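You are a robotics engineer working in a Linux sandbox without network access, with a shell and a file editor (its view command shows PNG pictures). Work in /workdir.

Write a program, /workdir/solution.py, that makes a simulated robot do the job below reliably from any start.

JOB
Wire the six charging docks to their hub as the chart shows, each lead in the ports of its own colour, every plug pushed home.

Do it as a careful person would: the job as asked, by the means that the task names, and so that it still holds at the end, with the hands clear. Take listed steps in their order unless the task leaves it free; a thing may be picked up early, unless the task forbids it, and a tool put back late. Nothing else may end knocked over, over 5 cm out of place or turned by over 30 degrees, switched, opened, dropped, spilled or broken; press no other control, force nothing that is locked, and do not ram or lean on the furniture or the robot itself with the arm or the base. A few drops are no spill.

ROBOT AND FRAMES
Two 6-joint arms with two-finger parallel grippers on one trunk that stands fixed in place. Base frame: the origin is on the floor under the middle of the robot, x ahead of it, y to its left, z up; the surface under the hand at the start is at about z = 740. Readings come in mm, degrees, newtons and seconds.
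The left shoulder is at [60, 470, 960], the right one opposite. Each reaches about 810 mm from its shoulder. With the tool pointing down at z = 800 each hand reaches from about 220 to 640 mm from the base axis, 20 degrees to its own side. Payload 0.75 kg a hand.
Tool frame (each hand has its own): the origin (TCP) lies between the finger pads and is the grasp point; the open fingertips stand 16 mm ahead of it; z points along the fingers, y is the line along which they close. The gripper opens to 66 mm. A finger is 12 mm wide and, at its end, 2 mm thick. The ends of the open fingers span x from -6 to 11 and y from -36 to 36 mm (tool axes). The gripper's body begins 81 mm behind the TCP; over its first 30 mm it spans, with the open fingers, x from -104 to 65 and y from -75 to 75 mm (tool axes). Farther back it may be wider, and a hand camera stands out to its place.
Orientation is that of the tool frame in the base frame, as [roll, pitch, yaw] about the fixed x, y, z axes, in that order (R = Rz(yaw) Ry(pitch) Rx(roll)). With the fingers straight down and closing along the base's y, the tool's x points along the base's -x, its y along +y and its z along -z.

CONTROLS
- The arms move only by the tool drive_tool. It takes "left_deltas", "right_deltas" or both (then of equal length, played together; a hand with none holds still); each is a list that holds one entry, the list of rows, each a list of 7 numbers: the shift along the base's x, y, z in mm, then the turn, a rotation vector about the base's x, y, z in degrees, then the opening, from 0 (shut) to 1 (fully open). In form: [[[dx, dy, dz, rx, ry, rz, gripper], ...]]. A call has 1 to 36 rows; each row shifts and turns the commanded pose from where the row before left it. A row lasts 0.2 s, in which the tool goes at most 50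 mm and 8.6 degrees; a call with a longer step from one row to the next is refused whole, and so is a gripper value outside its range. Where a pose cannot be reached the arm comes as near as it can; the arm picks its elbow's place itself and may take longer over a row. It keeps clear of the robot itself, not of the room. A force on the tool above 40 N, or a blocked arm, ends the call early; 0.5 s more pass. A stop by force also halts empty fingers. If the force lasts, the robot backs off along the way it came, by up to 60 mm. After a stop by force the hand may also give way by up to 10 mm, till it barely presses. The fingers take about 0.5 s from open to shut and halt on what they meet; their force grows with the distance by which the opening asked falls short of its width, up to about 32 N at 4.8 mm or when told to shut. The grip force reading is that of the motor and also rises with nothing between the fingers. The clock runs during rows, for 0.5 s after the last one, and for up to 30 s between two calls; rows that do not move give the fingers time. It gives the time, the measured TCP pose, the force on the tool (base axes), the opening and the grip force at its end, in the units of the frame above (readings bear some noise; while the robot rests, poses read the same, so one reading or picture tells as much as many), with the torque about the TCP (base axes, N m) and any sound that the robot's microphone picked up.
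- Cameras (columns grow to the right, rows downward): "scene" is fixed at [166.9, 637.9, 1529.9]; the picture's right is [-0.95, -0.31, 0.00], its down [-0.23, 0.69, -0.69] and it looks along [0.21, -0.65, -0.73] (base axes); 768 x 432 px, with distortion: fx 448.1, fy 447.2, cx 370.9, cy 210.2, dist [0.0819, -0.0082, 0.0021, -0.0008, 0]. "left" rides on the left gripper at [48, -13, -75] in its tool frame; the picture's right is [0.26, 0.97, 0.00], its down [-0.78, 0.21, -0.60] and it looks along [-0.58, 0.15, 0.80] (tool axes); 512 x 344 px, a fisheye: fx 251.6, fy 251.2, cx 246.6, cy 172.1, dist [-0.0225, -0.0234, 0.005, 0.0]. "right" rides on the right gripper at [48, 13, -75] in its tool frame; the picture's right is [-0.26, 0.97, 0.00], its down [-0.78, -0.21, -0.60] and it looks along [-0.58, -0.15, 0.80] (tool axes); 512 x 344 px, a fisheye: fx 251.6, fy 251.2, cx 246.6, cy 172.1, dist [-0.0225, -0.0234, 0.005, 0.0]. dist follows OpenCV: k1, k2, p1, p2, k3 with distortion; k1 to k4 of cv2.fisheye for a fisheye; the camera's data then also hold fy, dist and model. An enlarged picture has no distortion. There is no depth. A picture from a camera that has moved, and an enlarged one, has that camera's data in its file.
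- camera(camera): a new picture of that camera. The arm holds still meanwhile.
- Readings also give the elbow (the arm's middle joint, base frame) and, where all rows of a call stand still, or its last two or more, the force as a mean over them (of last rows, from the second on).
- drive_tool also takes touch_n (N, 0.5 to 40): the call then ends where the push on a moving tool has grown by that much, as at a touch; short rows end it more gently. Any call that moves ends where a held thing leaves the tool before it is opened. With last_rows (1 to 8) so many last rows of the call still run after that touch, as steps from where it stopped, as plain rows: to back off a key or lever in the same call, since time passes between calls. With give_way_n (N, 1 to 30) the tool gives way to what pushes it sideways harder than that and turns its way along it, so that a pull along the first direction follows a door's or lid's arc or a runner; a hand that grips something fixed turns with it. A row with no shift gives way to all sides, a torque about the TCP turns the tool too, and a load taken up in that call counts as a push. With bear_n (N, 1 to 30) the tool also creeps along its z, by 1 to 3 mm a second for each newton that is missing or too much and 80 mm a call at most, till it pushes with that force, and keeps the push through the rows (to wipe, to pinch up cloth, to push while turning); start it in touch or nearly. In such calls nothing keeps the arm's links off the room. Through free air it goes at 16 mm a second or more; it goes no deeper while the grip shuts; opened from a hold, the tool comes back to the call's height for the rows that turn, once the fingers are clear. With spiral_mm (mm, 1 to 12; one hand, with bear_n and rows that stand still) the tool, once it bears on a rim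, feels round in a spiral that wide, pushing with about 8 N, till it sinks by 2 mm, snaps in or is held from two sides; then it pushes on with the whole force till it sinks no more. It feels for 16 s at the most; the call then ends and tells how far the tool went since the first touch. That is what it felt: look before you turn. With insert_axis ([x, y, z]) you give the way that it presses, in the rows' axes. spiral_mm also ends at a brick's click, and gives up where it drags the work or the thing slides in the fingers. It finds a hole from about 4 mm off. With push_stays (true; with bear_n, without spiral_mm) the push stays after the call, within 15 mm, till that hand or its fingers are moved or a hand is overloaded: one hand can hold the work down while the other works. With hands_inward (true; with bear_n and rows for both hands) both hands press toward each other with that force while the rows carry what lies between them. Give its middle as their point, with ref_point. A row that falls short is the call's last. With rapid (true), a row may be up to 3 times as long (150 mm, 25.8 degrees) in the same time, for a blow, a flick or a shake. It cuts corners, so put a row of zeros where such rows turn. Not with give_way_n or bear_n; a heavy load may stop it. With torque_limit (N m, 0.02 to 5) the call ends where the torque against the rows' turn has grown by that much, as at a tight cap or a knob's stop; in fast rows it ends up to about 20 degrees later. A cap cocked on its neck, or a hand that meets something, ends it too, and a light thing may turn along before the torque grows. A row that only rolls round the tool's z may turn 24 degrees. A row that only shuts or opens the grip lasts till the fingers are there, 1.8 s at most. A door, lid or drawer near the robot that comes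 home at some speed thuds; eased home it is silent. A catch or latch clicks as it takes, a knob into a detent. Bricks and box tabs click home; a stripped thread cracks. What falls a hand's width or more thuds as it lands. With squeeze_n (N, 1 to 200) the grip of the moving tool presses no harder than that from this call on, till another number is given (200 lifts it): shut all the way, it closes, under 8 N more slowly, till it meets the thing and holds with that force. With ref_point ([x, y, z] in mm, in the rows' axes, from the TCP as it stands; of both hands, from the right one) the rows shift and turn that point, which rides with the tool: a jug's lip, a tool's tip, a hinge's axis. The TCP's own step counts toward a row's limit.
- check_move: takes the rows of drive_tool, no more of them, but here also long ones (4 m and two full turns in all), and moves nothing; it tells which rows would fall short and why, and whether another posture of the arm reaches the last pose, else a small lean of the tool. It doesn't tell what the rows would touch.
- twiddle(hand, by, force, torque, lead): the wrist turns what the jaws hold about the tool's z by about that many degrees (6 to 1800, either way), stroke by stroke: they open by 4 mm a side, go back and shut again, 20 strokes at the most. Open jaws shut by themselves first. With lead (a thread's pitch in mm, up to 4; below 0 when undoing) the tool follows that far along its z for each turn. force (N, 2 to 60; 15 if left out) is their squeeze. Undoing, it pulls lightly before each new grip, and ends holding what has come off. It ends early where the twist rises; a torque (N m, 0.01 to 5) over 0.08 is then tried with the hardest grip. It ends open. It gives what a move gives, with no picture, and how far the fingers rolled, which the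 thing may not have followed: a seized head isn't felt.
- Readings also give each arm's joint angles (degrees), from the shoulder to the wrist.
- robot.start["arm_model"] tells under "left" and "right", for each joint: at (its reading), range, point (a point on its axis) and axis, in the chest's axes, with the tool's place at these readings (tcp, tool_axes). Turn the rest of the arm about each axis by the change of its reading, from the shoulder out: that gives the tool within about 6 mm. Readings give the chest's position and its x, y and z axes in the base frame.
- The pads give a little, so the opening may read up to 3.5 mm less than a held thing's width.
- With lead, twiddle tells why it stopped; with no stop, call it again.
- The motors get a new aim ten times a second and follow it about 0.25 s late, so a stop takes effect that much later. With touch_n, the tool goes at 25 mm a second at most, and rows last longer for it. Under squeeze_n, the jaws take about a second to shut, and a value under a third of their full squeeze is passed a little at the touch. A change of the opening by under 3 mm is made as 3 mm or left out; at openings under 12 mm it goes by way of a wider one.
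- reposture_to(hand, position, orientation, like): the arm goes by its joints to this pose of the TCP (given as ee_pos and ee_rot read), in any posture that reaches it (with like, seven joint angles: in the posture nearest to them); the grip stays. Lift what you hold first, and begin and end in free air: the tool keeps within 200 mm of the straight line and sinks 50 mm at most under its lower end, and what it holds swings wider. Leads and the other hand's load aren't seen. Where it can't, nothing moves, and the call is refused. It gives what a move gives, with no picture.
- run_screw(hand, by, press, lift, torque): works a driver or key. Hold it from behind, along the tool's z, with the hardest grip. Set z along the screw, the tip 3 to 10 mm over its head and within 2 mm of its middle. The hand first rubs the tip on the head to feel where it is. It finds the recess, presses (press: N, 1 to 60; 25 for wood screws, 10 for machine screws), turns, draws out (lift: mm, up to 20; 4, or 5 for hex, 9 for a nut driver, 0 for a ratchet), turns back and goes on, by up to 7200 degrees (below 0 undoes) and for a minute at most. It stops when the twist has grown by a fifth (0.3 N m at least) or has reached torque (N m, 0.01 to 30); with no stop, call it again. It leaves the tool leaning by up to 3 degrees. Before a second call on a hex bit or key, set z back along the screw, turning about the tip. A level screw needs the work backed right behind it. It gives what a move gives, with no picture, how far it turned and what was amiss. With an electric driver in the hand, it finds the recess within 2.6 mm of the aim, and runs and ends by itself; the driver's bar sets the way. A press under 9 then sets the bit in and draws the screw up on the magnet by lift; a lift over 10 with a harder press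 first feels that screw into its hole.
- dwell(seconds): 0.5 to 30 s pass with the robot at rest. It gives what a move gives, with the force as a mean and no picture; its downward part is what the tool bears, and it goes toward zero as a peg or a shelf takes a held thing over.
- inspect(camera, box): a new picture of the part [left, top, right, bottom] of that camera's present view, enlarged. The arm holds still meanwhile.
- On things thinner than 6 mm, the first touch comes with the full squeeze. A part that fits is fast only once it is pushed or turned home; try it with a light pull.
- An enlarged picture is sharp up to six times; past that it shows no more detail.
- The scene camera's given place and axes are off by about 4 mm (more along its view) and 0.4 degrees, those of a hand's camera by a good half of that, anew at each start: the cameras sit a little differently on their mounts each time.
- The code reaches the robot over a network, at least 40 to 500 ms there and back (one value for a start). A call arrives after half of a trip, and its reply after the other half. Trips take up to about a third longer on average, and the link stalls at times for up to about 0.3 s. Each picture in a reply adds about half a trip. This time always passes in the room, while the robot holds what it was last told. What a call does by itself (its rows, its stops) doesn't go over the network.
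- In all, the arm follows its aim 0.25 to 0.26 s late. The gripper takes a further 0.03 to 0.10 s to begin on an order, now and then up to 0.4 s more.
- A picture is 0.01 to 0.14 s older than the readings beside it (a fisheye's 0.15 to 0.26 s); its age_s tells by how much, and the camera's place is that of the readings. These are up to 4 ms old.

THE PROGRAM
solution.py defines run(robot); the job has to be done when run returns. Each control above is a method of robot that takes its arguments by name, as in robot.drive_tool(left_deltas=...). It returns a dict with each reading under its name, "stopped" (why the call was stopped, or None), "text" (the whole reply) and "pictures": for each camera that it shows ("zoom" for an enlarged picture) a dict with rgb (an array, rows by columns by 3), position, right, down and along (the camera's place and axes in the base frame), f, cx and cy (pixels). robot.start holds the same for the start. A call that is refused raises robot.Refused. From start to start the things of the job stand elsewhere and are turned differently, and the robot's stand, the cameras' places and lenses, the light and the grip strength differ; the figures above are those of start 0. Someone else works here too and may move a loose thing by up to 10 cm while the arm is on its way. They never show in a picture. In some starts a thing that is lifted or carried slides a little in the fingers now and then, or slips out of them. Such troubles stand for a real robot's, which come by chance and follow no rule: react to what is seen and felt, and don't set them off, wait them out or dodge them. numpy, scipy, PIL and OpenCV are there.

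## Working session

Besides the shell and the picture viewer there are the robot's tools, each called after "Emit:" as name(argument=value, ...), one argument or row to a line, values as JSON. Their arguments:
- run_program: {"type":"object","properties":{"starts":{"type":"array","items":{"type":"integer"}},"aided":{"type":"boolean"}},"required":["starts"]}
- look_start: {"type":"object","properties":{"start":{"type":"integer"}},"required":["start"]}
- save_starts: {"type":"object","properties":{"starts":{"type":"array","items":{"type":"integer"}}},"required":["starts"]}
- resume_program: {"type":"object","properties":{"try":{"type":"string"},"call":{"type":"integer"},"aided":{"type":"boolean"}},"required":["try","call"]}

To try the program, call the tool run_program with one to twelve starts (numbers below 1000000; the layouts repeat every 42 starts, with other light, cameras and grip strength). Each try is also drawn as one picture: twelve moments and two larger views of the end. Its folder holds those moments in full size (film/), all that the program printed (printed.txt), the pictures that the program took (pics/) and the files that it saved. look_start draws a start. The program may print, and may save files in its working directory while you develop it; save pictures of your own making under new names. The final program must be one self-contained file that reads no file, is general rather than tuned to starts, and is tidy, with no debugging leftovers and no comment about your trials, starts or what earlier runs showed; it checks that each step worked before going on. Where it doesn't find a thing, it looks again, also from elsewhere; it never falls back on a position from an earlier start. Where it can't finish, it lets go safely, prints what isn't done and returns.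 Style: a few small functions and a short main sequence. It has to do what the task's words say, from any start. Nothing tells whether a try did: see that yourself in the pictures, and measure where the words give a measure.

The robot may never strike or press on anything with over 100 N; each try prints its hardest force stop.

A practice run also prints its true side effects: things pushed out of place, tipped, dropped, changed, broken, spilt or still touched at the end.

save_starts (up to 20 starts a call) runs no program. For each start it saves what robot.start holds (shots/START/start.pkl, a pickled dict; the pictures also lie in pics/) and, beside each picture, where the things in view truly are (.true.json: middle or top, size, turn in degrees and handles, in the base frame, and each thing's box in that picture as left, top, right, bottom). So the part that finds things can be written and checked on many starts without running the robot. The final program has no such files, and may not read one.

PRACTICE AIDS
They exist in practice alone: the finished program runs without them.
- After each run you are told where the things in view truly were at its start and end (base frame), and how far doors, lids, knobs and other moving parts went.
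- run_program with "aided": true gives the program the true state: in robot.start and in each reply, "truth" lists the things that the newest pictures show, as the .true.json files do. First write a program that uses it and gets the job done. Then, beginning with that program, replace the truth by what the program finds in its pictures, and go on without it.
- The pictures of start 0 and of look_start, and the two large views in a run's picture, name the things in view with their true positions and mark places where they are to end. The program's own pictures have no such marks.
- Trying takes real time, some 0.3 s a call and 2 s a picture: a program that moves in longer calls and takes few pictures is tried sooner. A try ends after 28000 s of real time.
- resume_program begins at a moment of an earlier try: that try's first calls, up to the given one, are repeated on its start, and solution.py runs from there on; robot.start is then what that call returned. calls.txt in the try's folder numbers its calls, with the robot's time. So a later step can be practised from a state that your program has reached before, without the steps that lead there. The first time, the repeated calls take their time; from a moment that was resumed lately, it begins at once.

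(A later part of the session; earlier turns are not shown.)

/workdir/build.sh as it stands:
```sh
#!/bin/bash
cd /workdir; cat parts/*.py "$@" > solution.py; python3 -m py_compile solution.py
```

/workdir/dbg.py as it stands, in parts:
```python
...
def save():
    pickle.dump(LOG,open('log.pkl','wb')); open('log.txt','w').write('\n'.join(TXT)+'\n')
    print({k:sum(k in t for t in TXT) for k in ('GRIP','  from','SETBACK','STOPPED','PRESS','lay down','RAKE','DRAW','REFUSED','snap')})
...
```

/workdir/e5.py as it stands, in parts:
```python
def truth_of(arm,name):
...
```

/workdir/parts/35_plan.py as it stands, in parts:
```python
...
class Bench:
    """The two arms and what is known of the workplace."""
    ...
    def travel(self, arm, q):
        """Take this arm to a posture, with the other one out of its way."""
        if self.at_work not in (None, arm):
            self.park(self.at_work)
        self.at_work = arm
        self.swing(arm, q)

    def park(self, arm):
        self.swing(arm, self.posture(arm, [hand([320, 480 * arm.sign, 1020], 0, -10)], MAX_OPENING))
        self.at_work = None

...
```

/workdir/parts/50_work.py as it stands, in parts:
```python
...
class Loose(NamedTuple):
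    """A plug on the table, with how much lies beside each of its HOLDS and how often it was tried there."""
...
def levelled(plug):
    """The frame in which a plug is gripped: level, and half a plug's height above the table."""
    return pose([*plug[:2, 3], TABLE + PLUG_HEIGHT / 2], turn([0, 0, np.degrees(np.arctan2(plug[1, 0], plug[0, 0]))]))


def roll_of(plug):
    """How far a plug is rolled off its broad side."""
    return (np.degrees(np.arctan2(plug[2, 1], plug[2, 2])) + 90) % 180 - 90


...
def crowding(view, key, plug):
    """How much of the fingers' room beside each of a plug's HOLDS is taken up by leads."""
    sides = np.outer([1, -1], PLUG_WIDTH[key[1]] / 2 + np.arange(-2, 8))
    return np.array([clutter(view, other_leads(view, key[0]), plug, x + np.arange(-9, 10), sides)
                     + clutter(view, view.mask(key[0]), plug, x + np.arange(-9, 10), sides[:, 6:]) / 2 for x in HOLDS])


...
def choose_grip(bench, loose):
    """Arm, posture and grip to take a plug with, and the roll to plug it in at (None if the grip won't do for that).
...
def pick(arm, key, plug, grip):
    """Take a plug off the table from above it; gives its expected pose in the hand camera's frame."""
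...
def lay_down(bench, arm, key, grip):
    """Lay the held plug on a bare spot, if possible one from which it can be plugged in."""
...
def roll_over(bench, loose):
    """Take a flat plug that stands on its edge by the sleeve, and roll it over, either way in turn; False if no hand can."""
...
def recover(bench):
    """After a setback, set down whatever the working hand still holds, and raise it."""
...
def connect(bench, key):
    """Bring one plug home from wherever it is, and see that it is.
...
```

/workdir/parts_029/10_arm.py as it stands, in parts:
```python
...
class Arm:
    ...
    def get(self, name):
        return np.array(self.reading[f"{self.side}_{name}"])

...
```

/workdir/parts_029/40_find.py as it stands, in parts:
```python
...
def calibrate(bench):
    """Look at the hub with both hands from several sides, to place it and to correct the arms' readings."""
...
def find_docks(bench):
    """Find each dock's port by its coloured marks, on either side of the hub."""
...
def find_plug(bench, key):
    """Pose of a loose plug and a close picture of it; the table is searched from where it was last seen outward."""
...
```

View /workdir/v/a.png

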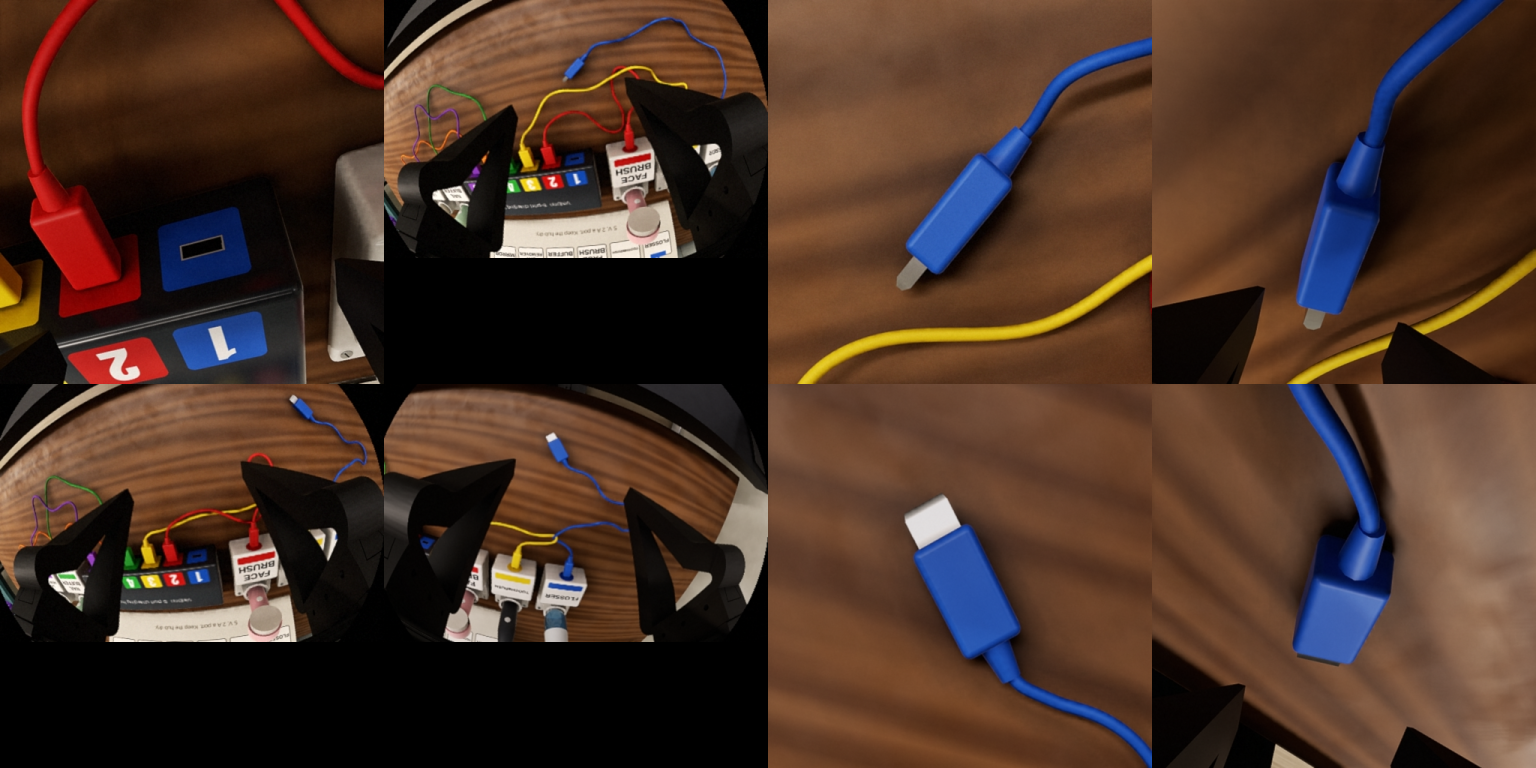

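```bash
cd /workdir
sed -n '1,/^def run/p' e5.py | head -n -1 > e8.py && cat >> e8.py <<'E'
def run(robot):
    bench=Bench(robot)
    try:
        for arm in bench.arms: bench.park(arm)
        calibrate(bench); find_docks(bench)
        for colour in ('green','red','blue'):
            key=(colour,'flat'); out=[]
            if colour=='blue': connect(bench,('blue','round'))
            for act in 'LRLRLRRR.':
                try:
                    plug,view=find_plug(bench,key)
                    t=truth_of(bench.at_work,f'flat {colour} plug')
                    z=t and t.get('foot_top_z'); z=z and [int(a-740) for a in z]
                    out.append(f'z{z and z[1]}r{roll_of(plug):.0f}')
                    loose=Loose(key,plug,crowding(view,key,levelled(plug)),0)
                    if act=='R': out.append('R%d'%(bench.rolls%2) if roll_over(bench,loose) else 'none')
                    if act=='L':
                        arm,q,grip,roll=choose_grip(bench,loose); bench.travel(arm,q)
                        pick(arm,key,plug,grip); out.append(f"L{float(arm.get('grip_width')):.0f}")
                        lay_down(bench,arm,key,grip)
                except Setback as s:
                    out.append('!'+str(s)[:14]); recover(bench)
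            print(colour,' '.join(out))
    finally: save()
E
./build.sh dbg.py e8.py
```

```text
(no output)
```

Emit:
run_program(
  starts=[3,14,24,31],
  aided=true,
)

```text
start 3: the program ran to its end; ended at 481 s after 403 calls; force stops 0; side effects: none; picture: runs/033_start3/film.png
truly, at the start (base frame, mm): blue lead middle [368.0, 132.0, 742.0]; flat blue plug middle [358.0, -37.0, 746.0], turned 177.0 degrees; round blue plug middle [377.0, 301.0, 746.0], turned -3.0 degrees; yellow lead middle [292.0, 167.0, 742.0]; flat yellow plug middle [318.0, -1.0, 746.0], turned -171.0 degrees; round yellow plug middle [267.0, 335.0, 746.0], turned 9.0 degrees; red lead middle [410.0, 144.0, 742.0]; flat red plug middle [410.0, -26.0, 746.0], turned -180.0 degrees; round red plug middle [409.0, 314.0, 746.0], turned 0.0 degrees; green lead middle [450.0, -276.0, 742.0]; flat green plug middle [458.0, -107.0, 746.0], turned -2.0 degrees; round green plug middle [443.0, -446.0, 746.0], turned 178.0 degrees; purple lead middle [276.0, -183.0, 742.0]; flat purple plug middle [261.0, -15.0, 746.0], turned 5.0 degrees; round purple plug middle [291.0, -353.0, 746.0], turned -175.0 degrees; orange lead middle [404.0, -370.0, 742.0]
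truly, at the end (base frame, mm): blue lead middle [373.0, 198.0, 749.0]; flat blue plug middle [396.0, 69.0, 748.0], turned -105.0 degrees; round blue plug middle [487.0, 295.0, 770.0], turned -90.0 degrees; yellow lead middle [290.0, 167.0, 742.0]; flat yellow plug middle [318.0, -1.0, 746.0], turned -171.0 degrees; round yellow plug middle [267.0, 335.0, 746.0], turned 9.0 degrees; red lead middle [342.0, 135.0, 745.0]; flat red plug middle [387.0, 23.0, 746.0], turned -110.0 degrees; round red plug middle [413.0, 277.0, 746.0], turned -30.0 degrees; green lead middle [343.0, -224.0, 744.0]; flat green plug middle [394.0, -125.0, 747.0], turned -99.0 degrees; round green plug middle [427.0, -354.0, 746.0], turned -144.0 degrees; purple lead middle [276.0, -183.0, 742.0]; flat purple plug middle [261.0, -15.0, 746.0], turned 5.0 degrees; round purple plug middle [291.0, -353.0, 746.0], turned -175.0 degrees; orange lead middle [402.0, -370.0, 742.0]
green z12r-2 L16 z13r-1 none z13r-2 L16 z13r0 none z13r1 L16 z14r-1 none z14r0 none z14r0 none z14r0
red z12r2 L16 z19r1 none z19r1 L16 z16r-0 none z16r0 L16 z17r0 none z17r0 none z17r-0 none z17r-0
blue z12r2 L16 z17r1 none z17r1 L16 z17r0 none z17r0 L16 z18r1 none z18r0 none z18r1 none z18r0
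{'GRIP': 1, '  from': 1, 'SETBACK': 0, 'STOPPED': 0, 'PRESS': 0, 'lay down': 9, 'RAKE': 0, 'DRAW': 0, 'REFUSED': 0, 'snap': 1}

start 14: the program ran to its end; ended at 532 s after 396 calls; force stops 0; side effects: none; picture: runs/033_start14/film.png
truly, at the start (base frame, mm): blue lead middle [356.0, 97.0, 742.0]; flat blue plug middle [357.0, -73.0, 746.0], turned -180.0 degrees; round blue plug middle [355.0, 267.0, 746.0], turned 0.0 degrees; yellow lead middle [287.0, 151.0, 742.0]; flat yellow plug middle [260.0, -17.0, 746.0], turned 171.0 degrees; round yellow plug middle [313.0, 318.0, 746.0], turned -9.0 degrees; red lead middle [445.0, 152.0, 742.0]; flat red plug middle [432.0, -17.0, 746.0], turned 175.0 degrees; round red plug middle [458.0, 321.0, 746.0], turned -5.0 degrees; green lead middle [419.0, -262.0, 742.0]; flat green plug middle [427.0, -92.0, 746.0], turned -2.0 degrees; round green plug middle [412.0, -432.0, 746.0], turned -180.0 degrees; purple lead middle [276.0, -349.0, 742.0]; flat purple plug middle [272.0, -180.0, 746.0], turned 2.0 degrees; round purple plug middle [281.0, -519.0, 746.0], turned -178.0 degrees; orange lead middle [436.0, -340.0, 743.0]
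truly, at the end (base frame, mm): blue lead middle [367.0, 160.0, 749.0]; flat blue plug middle [396.0, 47.0, 748.0], turned -97.0 degrees; yellow lead middle [287.0, 151.0, 742.0]; flat yellow plug middle [260.0, -17.0, 746.0], turned 171.0 degrees; round yellow plug middle [313.0, 318.0, 746.0], turned -9.0 degrees; red lead middle [347.0, 111.0, 744.0]; flat red plug middle [392.0, -36.0, 746.0], turned -133.0 degrees; round red plug middle [428.0, 240.0, 746.0], turned -57.0 degrees; green lead middle [361.0, -233.0, 744.0]; flat green plug middle [395.0, -116.0, 747.0], turned -91.0 degrees; round green plug middle [405.0, -391.0, 746.0], turned -171.0 degrees; purple lead middle [276.0, -349.0, 742.0]; flat purple plug middle [272.0, -180.0, 746.0], turned 2.0 degrees; round purple plug middle [281.0, -519.0, 746.0], turned -178.0 degrees; orange lead middle [417.0, -340.0, 743.0]; flat orange plug middle [379.0, -174.0, 746.0], turned 1.0 degrees
green z12r-6 L16 z16r1 none z16r0 L16 z15r1 none z15r1 L16 z15r-0 none z15r0 none z15r1 none z15r1
red z12r4 L16 z14r1 none z14r0 L16 z14r1 none z14r0 L16 z14r1 none z14r0 none z14r0 none z14r0
blue z12r2 L16 z17r1 none z17r1 L16 z16r1 none z16r1 L16 z16r1 none z16r1 none z16r1 none z16r1
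{'GRIP': 1, '  from': 1, 'SETBACK': 0, 'STOPPED': 0, 'PRESS': 0, 'lay down': 9, 'RAKE': 0, 'DRAW': 0, 'REFUSED': 0, 'snap': 1}

start 24: the program ran to its end; ended at 502 s after 383 calls; force stops 0; side effects: none; picture: runs/033_start24/film.png
truly, at the start (base frame, mm): blue lead middle [342.0, 148.0, 742.0]; flat blue plug middle [335.0, -21.0, 746.0], turned 178.0 degrees; round blue plug middle [349.0, 317.0, 746.0], turned -2.0 degrees; yellow lead middle [260.0, 114.0, 742.0]; flat yellow plug middle [251.0, -56.0, 746.0], turned 177.0 degrees; round yellow plug middle [268.0, 283.0, 746.0], turned -3.0 degrees; red lead middle [402.0, 24.0, 742.0]; flat red plug middle [309.0, -120.0, 746.0], turned 161.0 degrees; round red plug middle [421.0, 201.0, 746.0], turned -19.0 degrees; green lead middle [361.0, -352.0, 743.0]; flat green plug middle [374.0, -176.0, 746.0], turned 9.0 degrees; round green plug middle [427.0, -511.0, 746.0], turned -171.0 degrees; purple lead middle [233.0, -423.0, 742.0]; flat purple plug middle [234.0, -254.0, 746.0], turned 0.0 degrees; round purple plug middle [232.0, -593.0, 746.0], turned 180.0 degrees; orange lead middle [385.0, -466.0, 742.0]
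truly, at the end (base frame, mm): blue lead middle [336.0, 86.0, 751.0]; flat blue plug middle [348.0, -58.0, 748.0], turned -110.0 degrees; round blue plug middle [438.0, 195.0, 770.0], turned -89.0 degrees; yellow lead middle [259.0, 114.0, 742.0]; flat yellow plug middle [251.0, -56.0, 746.0], turned 177.0 degrees; round yellow plug middle [268.0, 283.0, 746.0], turned -3.0 degrees; red lead middle [311.0, 47.0, 745.0]; flat red plug middle [330.0, -106.0, 746.0], turned -104.0 degrees; round red plug middle [413.0, 193.0, 746.0], turned -72.0 degrees; green lead middle [312.0, -323.0, 743.0]; flat green plug middle [347.0, -169.0, 747.0], turned -68.0 degrees; round green plug middle [405.0, -468.0, 746.0], turned -171.0 degrees; purple lead middle [233.0, -423.0, 742.0]; flat purple plug middle [234.0, -254.0, 746.0], turned 0.0 degrees; round purple plug middle [232.0, -593.0, 746.0], turned 180.0 degrees; orange lead middle [382.0, -464.0, 742.0]
green z12r-5 L16 z15r-1 none z15r-7 L16 z15r-1 none z15r-1 L16 z15r-2 none z15r-1 none z15r-1 none z15r-1
red z12r2 L16 z12r1 none z12r1 L16 z12r-0 none z12r-1 L16 z12r-0 none z12r2 none z12r-1 none z12r2
blue z12r3 L16 z13r-1 none z13r-0 L16 z14r-1 none z14r4 L16 z17r4 none z17r4 none z17r1 none z17r0
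{'GRIP': 1, '  from': 1, 'SETBACK': 0, 'STOPPED': 0, 'PRESS': 0, 'lay down': 9, 'RAKE': 0, 'DRAW': 0, 'REFUSED': 0, 'snap': 1}

start 31: the program ran to its end; ended at 499 s after 377 calls; force stops 0; side effects: none; picture: runs/033_start31/film.png
truly, at the start (base frame, mm): blue lead middle [384.0, 30.0, 742.0]; flat blue plug middle [385.0, -140.0, 746.0], turned -180.0 degrees; round blue plug middle [383.0, 199.0, 746.0], turned 0.0 degrees; yellow lead middle [321.0, 11.0, 742.0]; flat yellow plug middle [335.0, -158.0, 746.0], turned -175.0 degrees; round yellow plug middle [306.0, 180.0, 746.0], turned 5.0 degrees; red lead middle [464.0, -15.0, 742.0]; flat red plug middle [442.0, -184.0, 746.0], turned 172.0 degrees; round red plug middle [487.0, 153.0, 746.0], turned -8.0 degrees; green lead middle [502.0, -366.0, 742.0]; flat green plug middle [495.0, -198.0, 746.0], turned 2.0 degrees; round green plug middle [509.0, -537.0, 746.0], turned -178.0 degrees; purple lead middle [344.0, -484.0, 743.0]; flat purple plug middle [323.0, -313.0, 746.0], turned 6.0 degrees; round purple plug middle [364.0, -655.0, 746.0], turned -174.0 degrees; orange lead middle [348.0, -379.0, 743.0]
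truly, at the end (base frame, mm): blue lead middle [439.0, 26.0, 751.0]; flat blue plug middle [444.0, -138.0, 747.0], turned -128.0 degrees; round blue plug middle [538.0, 145.0, 770.0], turned -89.0 degrees; yellow lead middle [321.0, 11.0, 742.0]; flat yellow plug middle [335.0, -158.0, 746.0], turned -175.0 degrees; round yellow plug middle [306.0, 180.0, 746.0], turned 5.0 degrees; red lead middle [393.0, -86.0, 743.0]; flat red plug middle [452.0, -212.0, 746.0], turned -114.0 degrees; round red plug middle [464.0, 53.0, 746.0], turned -43.0 degrees; green lead middle [410.0, -372.0, 742.0]; flat green plug middle [446.0, -246.0, 746.0], turned -73.0 degrees; round green plug middle [494.0, -513.0, 746.0], turned -143.0 degrees; purple lead middle [344.0, -484.0, 743.0]; flat purple plug middle [323.0, -313.0, 746.0], turned 6.0 degrees; round purple plug middle [364.0, -655.0, 746.0], turned -174.0 degrees; orange lead middle [348.0, -379.0, 743.0]
green z12r-7 L16 z13r-0 none z13r-0 L16 z14r-1 none z14r-2 L16 z13r-0 none z13r1 none z13r0 none z13r1
red z12r2 L16 z12r-1 none z12r1 L16 z19r1 none z19r0 L16 z12r-0 none z12r1 none z12r2 none z12r-1
blue z12r-1 L16 z13r-0 none z13r2 L16 z14r-0 none z14r2 L16 z14r-1 none z14r-0 none z14r-0 none z14r-0
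{'GRIP': 1, '  from': 1, 'SETBACK': 0, 'STOPPED': 0, 'PRESS': 0, 'lay down': 9, 'RAKE': 0, 'DRAW': 0, 'REFUSED': 0, 'snap': 1}
```

```bash
cd /workdir && wc -l parts/*.py && cat build.sh
```

```text
  217 parts/10_arm.py
  152 parts/20_sight.py
   40 parts/30_shapes.py
  100 parts/35_plan.py
  234 parts/40_find.py
  594 parts/50_work.py
 1337 total
#!/bin/bash
cd /workdir; cat parts/*.py "$@" > solution.py; python3 -m py_compile solution.py
```

```bash
cd /workdir && cat parts/10_arm.py parts/20_sight.py
```

```text
from contextlib import suppress
from itertools import islice, product
from typing import NamedTuple

import cv2
import numpy as np
from scipy.optimize import least_squares
from scipy.spatial.transform import Rotation

# ---------------------------------------------------------------- poses


def pose(position=(0, 0, 0), rotation=np.eye(3)):
    T = np.eye(4)
    T[:3, :3], T[:3, 3] = rotation, position
    return T


def turn(degrees):
    return Rotation.from_rotvec(degrees, degrees=True).as_matrix()


def euler(axes, degrees):
    return Rotation.from_euler(axes, degrees, degrees=True).as_matrix()


def turn_of(R):
    return Rotation.from_matrix(R[:3, :3]).as_rotvec(degrees=True)


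def carry(T, points):
    return np.asarray(points, float) @ T[:3, :3].T + T[:3, 3]


def shifted(T, shift):
    return pose(T[:3, 3] + shift, T[:3, :3])


def step_between(A, B):
    """Shift and turn, in base axes, that lead from pose A to pose B."""
    return np.r_[B[:3, 3] - A[:3, 3], turn_of(B[:3, :3] @ A[:3, :3].T)]


def stepped(T, step):
    return pose(T[:3, 3] + step[:3], turn(step[3:]) @ T[:3, :3])


inv, norm = np.linalg.inv, np.linalg.norm

# ---------------------------------------------------------------- arms

JOINTS = [0, 1, 3, 4, 5, 6]
PLAY = np.array([0.08, 1.1, 0.38, 0.01, 0.05, 0.01])    # degrees by which friction makes a joint trail
JITTER = np.array([0.05, 0.07, 0.1, 0.2, 0.12, 0.22])   # degrees by which like moves differ
FLEX = np.array([0.45, 0.15, 0.145, 0.95, 0.26, 1.0])   # degrees by which a joint gives per N m
SPARE = np.array([5, 2, 5, 8, 5, 8])                    # degrees kept from the joints' ends
FLANGE = turn([0, 90, 0])
MAX_OPENING = 66.0


class Setback(Exception):
    """A step didn't work out."""


class Lost(Setback):
    """A thing can't be found or reached."""


class Arm:
    """One arm, driven with allowance for the friction, sag and reading errors of its joints."""

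    def __init__(self, robot, side):
        self.robot, self.side, self.reading = robot, side, robot.start
        self.sign = 1 if side == "left" else -1
        model, chest = robot.start["arm_model"][side], np.round(robot.start["chest position"])
        points = np.array([*model["point"], model["tcp"]])[[1, 3, 5, 7]] + chest
        self.shoulder, self.links = points[0], norm(np.diff(points, axis=0), axis=1)
        self.limits = np.array(model["range"])[JOINTS].T + [SPARE, -SPARE]
        home = pose(points[3], turn(turn_of(np.array(model["tool_axes"]).T)))
        self.senses, self.zero = np.array([-self.sign, 1, 1, -self.sign, 1, -self.sign]), 0
        self.zero = np.array(model["at"])[JOINTS] - self.postures(home)[0]
        self.aim, self.opening = self.read_tool(), MAX_OPENING
        self.sag, self.play = np.zeros(6), PLAY.copy()
        self.doubt = np.array([np.diag([1, (0.2 * p) ** 2]) for p in PLAY])
        self.lens = View(robot.start["pictures"][side])
        self.read_mount = inv(home) @ self.lens.pose
        self.error, self.mount = np.zeros(6), self.read_mount
        self.pad_sides, self.pad_depths, self.heard_snap = [], [], False

    def get(self, name):
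        return np.array(self.reading[f"{self.side}_{name}"])

    def read_tool(self):
        return pose(self.get("ee_pos"), euler("xyz", self.get("ee_rot")))

    def joints(self):
        return self.solve(self.read_tool(), self.get("joint angles")[JOINTS]) + self.error

    def tool(self):
        return self.forward(self.joints())

    def forward(self, q):
        a = (q - self.zero) * self.senses
        upper, lower = euler("ZY", [a[0], a[1] - 90]), euler("ZY", [a[0], a[1] + a[2] - 90])
        flange = lower @ euler("XYX", a[3:])
        return pose(self.shoulder + self.links @ [upper[:, 0], lower[:, 0], flange[:, 0]], flange @ FLANGE)

    def postures(self, T):
        """The joint angles, with the wrist bent either way, that put the tool at T."""
        (x, y, z), (a, b, _) = carry(T, [0, 0, -self.links[2]]) - self.shoulder, self.links
        bend = np.arccos(np.clip((x * x + y * y + z * z - a * a - b * b) / (2 * a * b), -1, 1))
        lift = np.arctan2(np.hypot(x, y), z) - np.arctan2(b * np.sin(bend), a + b * np.cos(bend))
        arm = np.degrees([np.arctan2(y, x), lift, bend])
        wrist = euler("ZY", [arm[0], arm[1] + arm[2] - 90]).T @ T[:3, :3] @ FLANGE.T
        a = np.r_[arm, Rotation.from_matrix(wrist).as_euler("XYX", degrees=True)]
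        return (np.array([a, a * [1, 1, 1, 1, -1, 1] + [0, 0, 0, 180, 0, 180]]) * self.senses + self.zero + 180) % 360 - 180

    def solve(self, T, near):
        return near + min((self.postures(T) - near + 180) % 360 - 180, key=norm)

    def command(self, q, way=0):
        """The pose to ask for so that joints that turn this way come to rest at q."""
        return self.forward(q - self.error + self.sag + way * self.play)

    def strain(self, q, point, force):
        """How far the joints give at q when a point that rides with the tool pushes with this force."""
        local = carry(inv(self.forward(q)), point)
        return FLEX * np.degrees([(carry(self.forward(q + d), local) - point) @ force for d in np.eye(6) / 1000])

    def went_through(self, reading):
        """Take in a reply; after a stop, the commanded pose is wherever the arm has got to."""
        self.reading = reading
        self.heard_snap |= "snap" in reading["text"]
        if reading["stopped"] or "out of reach" in reading["text"]:
            log("STOPPED", self.side, reading["stopped"], notes(reading))  # DBG
            self.aim = self.command(self.joints())
            self.doubt[:, 0, 0] += 1
            return False
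        return True

    def send(self, aims):
        """Drive the commanded pose through these poses; False if the robot stopped short."""
        rows = []
        for aim in aims:
            step = step_between(self.aim, aim)
            n = int(max(norm(step[:3]) / 49, norm(step[3:]) / 8.4)) + 1
            rows += [[*(step / n), self.opening / MAX_OPENING]] * n
            self.aim = aim
        return all(self.went_through(self.robot.drive_tool(**{self.side + "_deltas": [rows[i:i + 36]]}))
                   for i in range(0, len(rows), 36))

    def learn(self, miss, way, travel):
        """Kalman update of each joint's sag and play from how far a move fell short."""
        for j, P in enumerate(self.doubt):
            P += np.diag([(0.02 * travel) ** 2 + 0.02 ** 2, (0.002 * travel * PLAY[j]) ** 2])
            if way[j]:
                h = np.array([1, way[j]])
                gain = P @ h / (h @ P @ h + JITTER[j] ** 2)
                self.sag[j] += gain[0] * miss[j]
                self.play[j] = np.clip(self.play[j] + gain[1] * miss[j], 0.4 * PLAY[j], 1.8 * PLAY[j])
                P -= np.outer(gain, h @ P)

    def move(self, *goals, speed=15.0, free=True):
        """Go in straight lines through the goals (speed in mm a row), in free air unless told otherwise."""
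        start = q = self.joints()
        here, aims = self.tool(), []
        for goal in goals:
            step = step_between(here, goal)
            n = int(max(norm(step[:3]) / speed, norm(step[3:]) / 6)) + 1
            for k in range(1, n + 1):
                last, q = q, self.solve(stepped(here, step * k / n), q)
                way = np.sign(q - last) * (abs(q - last) * n > 0.6 * JITTER)
                aims.append(self.command(q, way))
            here = goal
        if not self.send(aims + aims[-1:] * 3 + [self.command(q, way * [1, 0.2, 0.4, 1, 1, 1])]):
            raise Setback(f"the {self.side} arm stopped short")
        if free:
            self.learn(q - self.joints(), way, abs(q - start).max())

    def swing(self, q):
        """Go by the joints to this posture and come to rest there."""
        start = self.joints()
        way = np.sign(q - start)
        aim, like = self.command(q, way), np.insert(q - self.error, 2, 0)
        angles = Rotation.from_matrix(aim[:3, :3]).as_euler("xyz", degrees=True)
        try:
            reading = self.robot.reposture_to(hand=self.side, position=aim[:3, 3].tolist(),
                                              orientation=angles.tolist(), like=like.tolist())
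            self.aim = aim
            went = self.went_through(reading) and self.went_through(self.robot.dwell(seconds=0.6))
        except self.robot.Refused:
            log("REFUSED", start, q)  # DBG
            steps = np.linspace(start, q, int(abs(q - start).max() / 4) + 2)[1:]
            went = self.send([self.command(p, way) for p in steps] + [aim] * 3)
        if not went or abs(q - self.joints()).max() > 20:
            raise Setback(f"the {self.side} arm stopped short")
        self.learn(q - self.joints(), way * (abs(q - start) > 3), abs(q - start).max())

    def grip(self, opening):
        self.opening = opening
        self.send([self.aim] * 4)

    def look(self, point=None, span=0):
        """A picture from this hand; with a point, enlarged to about span mm round it."""
        if point is None:
            view = View(self.robot.camera(camera=self.side)["pictures"][self.side])
        else:
            point = carry(inv(self.tool() @ self.mount), point)
            size = np.array(self.lens.rgb.shape[1::-1])
            half = np.clip(span / 2 * self.lens.focus[0] / norm(point), 30, size[1] / 2)
            middle = np.clip(self.lens.pixels(point), half, size - half)
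            box = [int(c) for c in (*(middle - half), *(middle + half))]
            view = View(self.robot.inspect(camera=self.side, box=box)["pictures"]["zoom"])
        view.joints = self.solve(view.pose @ inv(self.read_mount), self.joints())
        view.pose = self.forward(view.joints + self.error) @ self.mount
        keep(self, view)  # DBG
        return view


# ---------------------------------------------------------------- sight

COLOURS = {  # in the order of the hub's ports: lowest and highest hue, least saturation, least chroma
    "blue": (200, 245, 0.35, 0.07), "red": (-15, 7, 0.4, 0.1), "yellow": (34, 62, 0.42, 0.18),
    "green": (90, 150, 0.28, 0.07), "orange": (7, 34, 0.35, 0.12), "purple": (255, 305, 0.28, 0.07)}
WOOD_HUE, WOOD_GLOW = 24.5, 0.9
GAMMA = 2.2


class View:
    """A picture with its camera's model; pose leads from the camera's frame to the base's."""

    def __init__(self, picture):
        self.light = cv2.GaussianBlur((picture["rgb"] / np.float32(255)) ** GAMMA, (0, 0), 0.7)
        self.rgb = cv2.GaussianBlur(picture["rgb"].astype(np.float32), (0, 0), 0.7)
        axes = np.c_[picture["right"], picture["down"], picture["along"]]
        self.pose = pose(picture["position"], turn(turn_of(axes)))
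        self.focus = np.array([picture["f"], picture.get("fy", picture["f"])])
        self.centre = np.array([picture["cx"], picture["cy"]])
        self.bend = picture["dist"] if picture.get("model") == "fisheye" else None
        self.picture = picture  # DBG
        self.hsv, self.masks = cv2.cvtColor(self.rgb / 255, cv2.COLOR_RGB2HSV), {}

    def pixels(self, points):
        """Where points, given in the camera's frame, lie in the picture."""
        side, depth = points[..., :2], points[..., 2:]
        if self.bend is None:
            return side / np.maximum(depth, 1) * self.focus + self.centre
        off = norm(side, axis=-1, keepdims=True) + 1e-9
        angle = np.minimum(np.arctan2(off, depth), 1.5)
        return side / off * angle * np.polyval([*self.bend[::-1], 1], angle ** 2) * self.focus + self.centre

    def scale(self, point):
        """Pixels per mm at a point in the camera's frame."""
        return norm(self.pixels(point + np.eye(3)) - self.pixels(point)) / np.sqrt(2)

    def mask(self, colour):
        """How surely, from 0 to 1, each pixel has this colour; warm colours are judged against the wood."""
        if colour not in self.masks:
            hue, sat, val = cv2.split(self.hsv)
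            hue, (low, high, pale, dull) = (hue + 30) % 360 - 30, COLOURS[colour]
            wood = (abs(hue - 26) < 10) & (abs(sat - 0.55) < 0.28) & (abs(val - 0.5) < 0.3)
            warmth = ramp(hue, 0, 25) * (hue < 75)
            hue = hue - 12 * val ** 3 * warmth
            hue -= (np.median(np.r_[hue[wood], [WOOD_HUE] * 2000]) - WOOD_HUE) * warmth
            sure = ramp(np.minimum(hue - low, high - hue), -2, 2) * ramp(sat / pale, 0.8, 1.2) * ramp(sat * val / dull, 0.7, 1.3)
            if colour == "orange":
                glow = sat + 0.5 * val + 0.012 * np.maximum(WOOD_HUE - hue, 0)
                sure *= ramp(glow - np.median(np.r_[glow[wood], [WOOD_GLOW] * 2000]), 0.16, 0.26)
            self.masks[colour] = sure.astype(np.float32)
        return self.masks[colour]


def ramp(x, low, high):
    return np.clip((x - low) / (high - low), 0, 1)


def sample(image, pixels):
    return cv2.remap(image, pixels.astype(np.float32), None, cv2.INTER_LINEAR)


def outline(view, T, points, spacing=1.0):
    """Points along the outline of a convex shape at T in the camera's frame, with outward normals."""
    pixels = view.pixels(carry(T, points))
    hull = cv2.convexHull(pixels.astype(np.float32), returnPoints=False)[:, 0]
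    hull = np.r_[hull, hull[0]]
    along = np.r_[0, np.cumsum(norm(np.diff(points[hull], axis=0), axis=1))]
    at = np.arange(spacing / 2, along[-1], spacing)
    edge = np.diff(pixels[hull], axis=0)[np.searchsorted(along, at) - 1]
    normals = edge[:, ::-1] * [1, -1] / (norm(edge, axis=1, keepdims=True) + 1e-9)
    return np.transpose([np.interp(at, along, c) for c in points[hull].T]), normals


def covered(view, points, pixels, margin):
    """Which pixels lie behind the convex body with these points in the camera's frame."""
    hull = cv2.convexHull(view.pixels(points).astype(np.float32))
    return np.array([cv2.pointPolygonTest(hull, p, True) > -margin for p in pixels.tolist()])


def edges(view, colour, pixels, normals, reach):
    """How far along each normal the colour ends (nan where it doesn't)."""
    steps = np.arange(-reach - 6, reach + 7)
    line = pixels[:, None] + steps[:, None] * normals[:, None]
    rgb, inside = sample(view.light, line), sample(view.mask(colour), line)
    slope = norm(rgb[:, 2:] - rgb[:, :-2], axis=2)
    drop = (inside[:, :-10] + inside[:, 2:-8] - inside[:, 8:-2] - inside[:, 10:]) / 2
    score = slope[:, 4:-4] * np.clip(drop, 0, 1) ** 2 * np.exp(-0.5 * (steps[5:-5] / reach) ** 2)
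    row, best = np.arange(len(line))[:, None], score.argmax(axis=1)[:, None]
    near = best + 4 + np.arange(-3, 4)
    weight = np.maximum(slope[row, near] - 0.5 * slope[row, near].max(axis=1, keepdims=True), 0) + 1e-9
    found = (weight * steps[near + 1]).sum(axis=1) / weight.sum(axis=1)
    framed = ((line > 0) & (line < np.array(view.rgb.shape[1::-1]) - 1))[row, near].all(axis=(1, 2))
    return np.where((drop[row, best][:, 0] > 0.4) & framed, found, np.nan)


def grid(step, *spans):
    """All shifts within plus and minus the spans along x, y and z."""
    return np.stack(np.meshgrid(*[np.arange(-(s // step), s // step + 1) * step for s in spans]), -1).reshape(-1, 3)


def search(view, shapes, T, shifts, margin):
    """Shift shapes from T (camera's frame) to where their colours lie most inside and least outside them."""
    scores, shifts = 0, shifts @ T[:3, :3].T
    for colour, points, sign in shapes:
        rim, normals = outline(view, T, points, 2.5 * margin)
        pixels = view.pixels(carry(T, rim) + shifts[:, None])
        out = sign * normals * margin * view.scale(T[:3, 3])
        mask = view.mask(colour)
        scores = scores + (sample(mask, pixels - out) - sample(mask, pixels + out)).mean(axis=1) / len(shapes)
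    return scores.max(), shifted(T, shifts[scores.argmax()])


def nudged(T, x):
    return T @ pose(x[:3], turn(x[3:]))


def fit(view, shapes, guess, doubt, reaches=(2, 1, 0.5, 0.5), seen=None, start=None):
    """Lay coloured shapes onto their edges in a picture; gives their pose and how much of each outline matches.

    A shape is (colour, points, 1 for a blot or -1 for a hole). The guess is a pose in the camera's frame,
    doubt its spread in mm and degrees along the shapes' axes. Outlines count only where seen allows.
    """
    x, doubt = step_between(np.eye(4), np.eye(4) if start is None else inv(guess) @ start), np.array(doubt, float)
    for reach in reaches:
        T = nudged(guess, x)
        scale = view.scale(T[:3, 3])
        parts = [(outline(view, T, points), colour, sign) for colour, points, sign in shapes]
        points = np.concatenate([p for (p, _), _, _ in parts])
        normals = np.concatenate([n * sign for (_, n), _, sign in parts])
        owner = np.concatenate([[i] * len(p) for i, ((p, _), _, _) in enumerate(parts)])
        pixels = view.pixels(carry(T, points))
        found = np.concatenate([edges(view, colour, pixels[owner == i], normals[owner == i], int(reach * scale) + 2)
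                                for i, (_, colour, _) in enumerate(parts)])
        shown = np.ones(len(points), bool) if seen is None else seen(view, T, points, owner)
        use = np.isfinite(found) & shown

        def misses(x):
            return ((view.pixels(carry(nudged(guess, x), points[use])) - pixels[use]) * normals[use]).sum(1) - found[use]

        spread = max(0.25 * reach * scale, 0.5)
        for _ in range(4):
            miss = misses(x)
            J = np.transpose([(misses(x + d) - miss) / 0.01 for d in np.eye(6) * 0.01])
            weight = 1 / (1 + (miss / spread) ** 2) ** 2 / (2 * spread) ** 2
            x -= np.linalg.solve(J.T * weight @ J + np.diag(doubt ** -2), J.T * weight @ miss + x / doubt ** 2)
    hit = np.zeros(len(points))
    hit[use] = abs(misses(x)) < max(0.35 * scale, 1.0)
    if DEBUG is not None: DEBUG.append((view, view.pixels(carry(nudged(guess, x), points)), hit, shown, normals, pixels + normals * found[:, None]))  # DBG
    return nudged(guess, x), np.bincount(owner, hit) / np.maximum(np.bincount(owner, shown), 1)
DEBUG = None  # DBG
```

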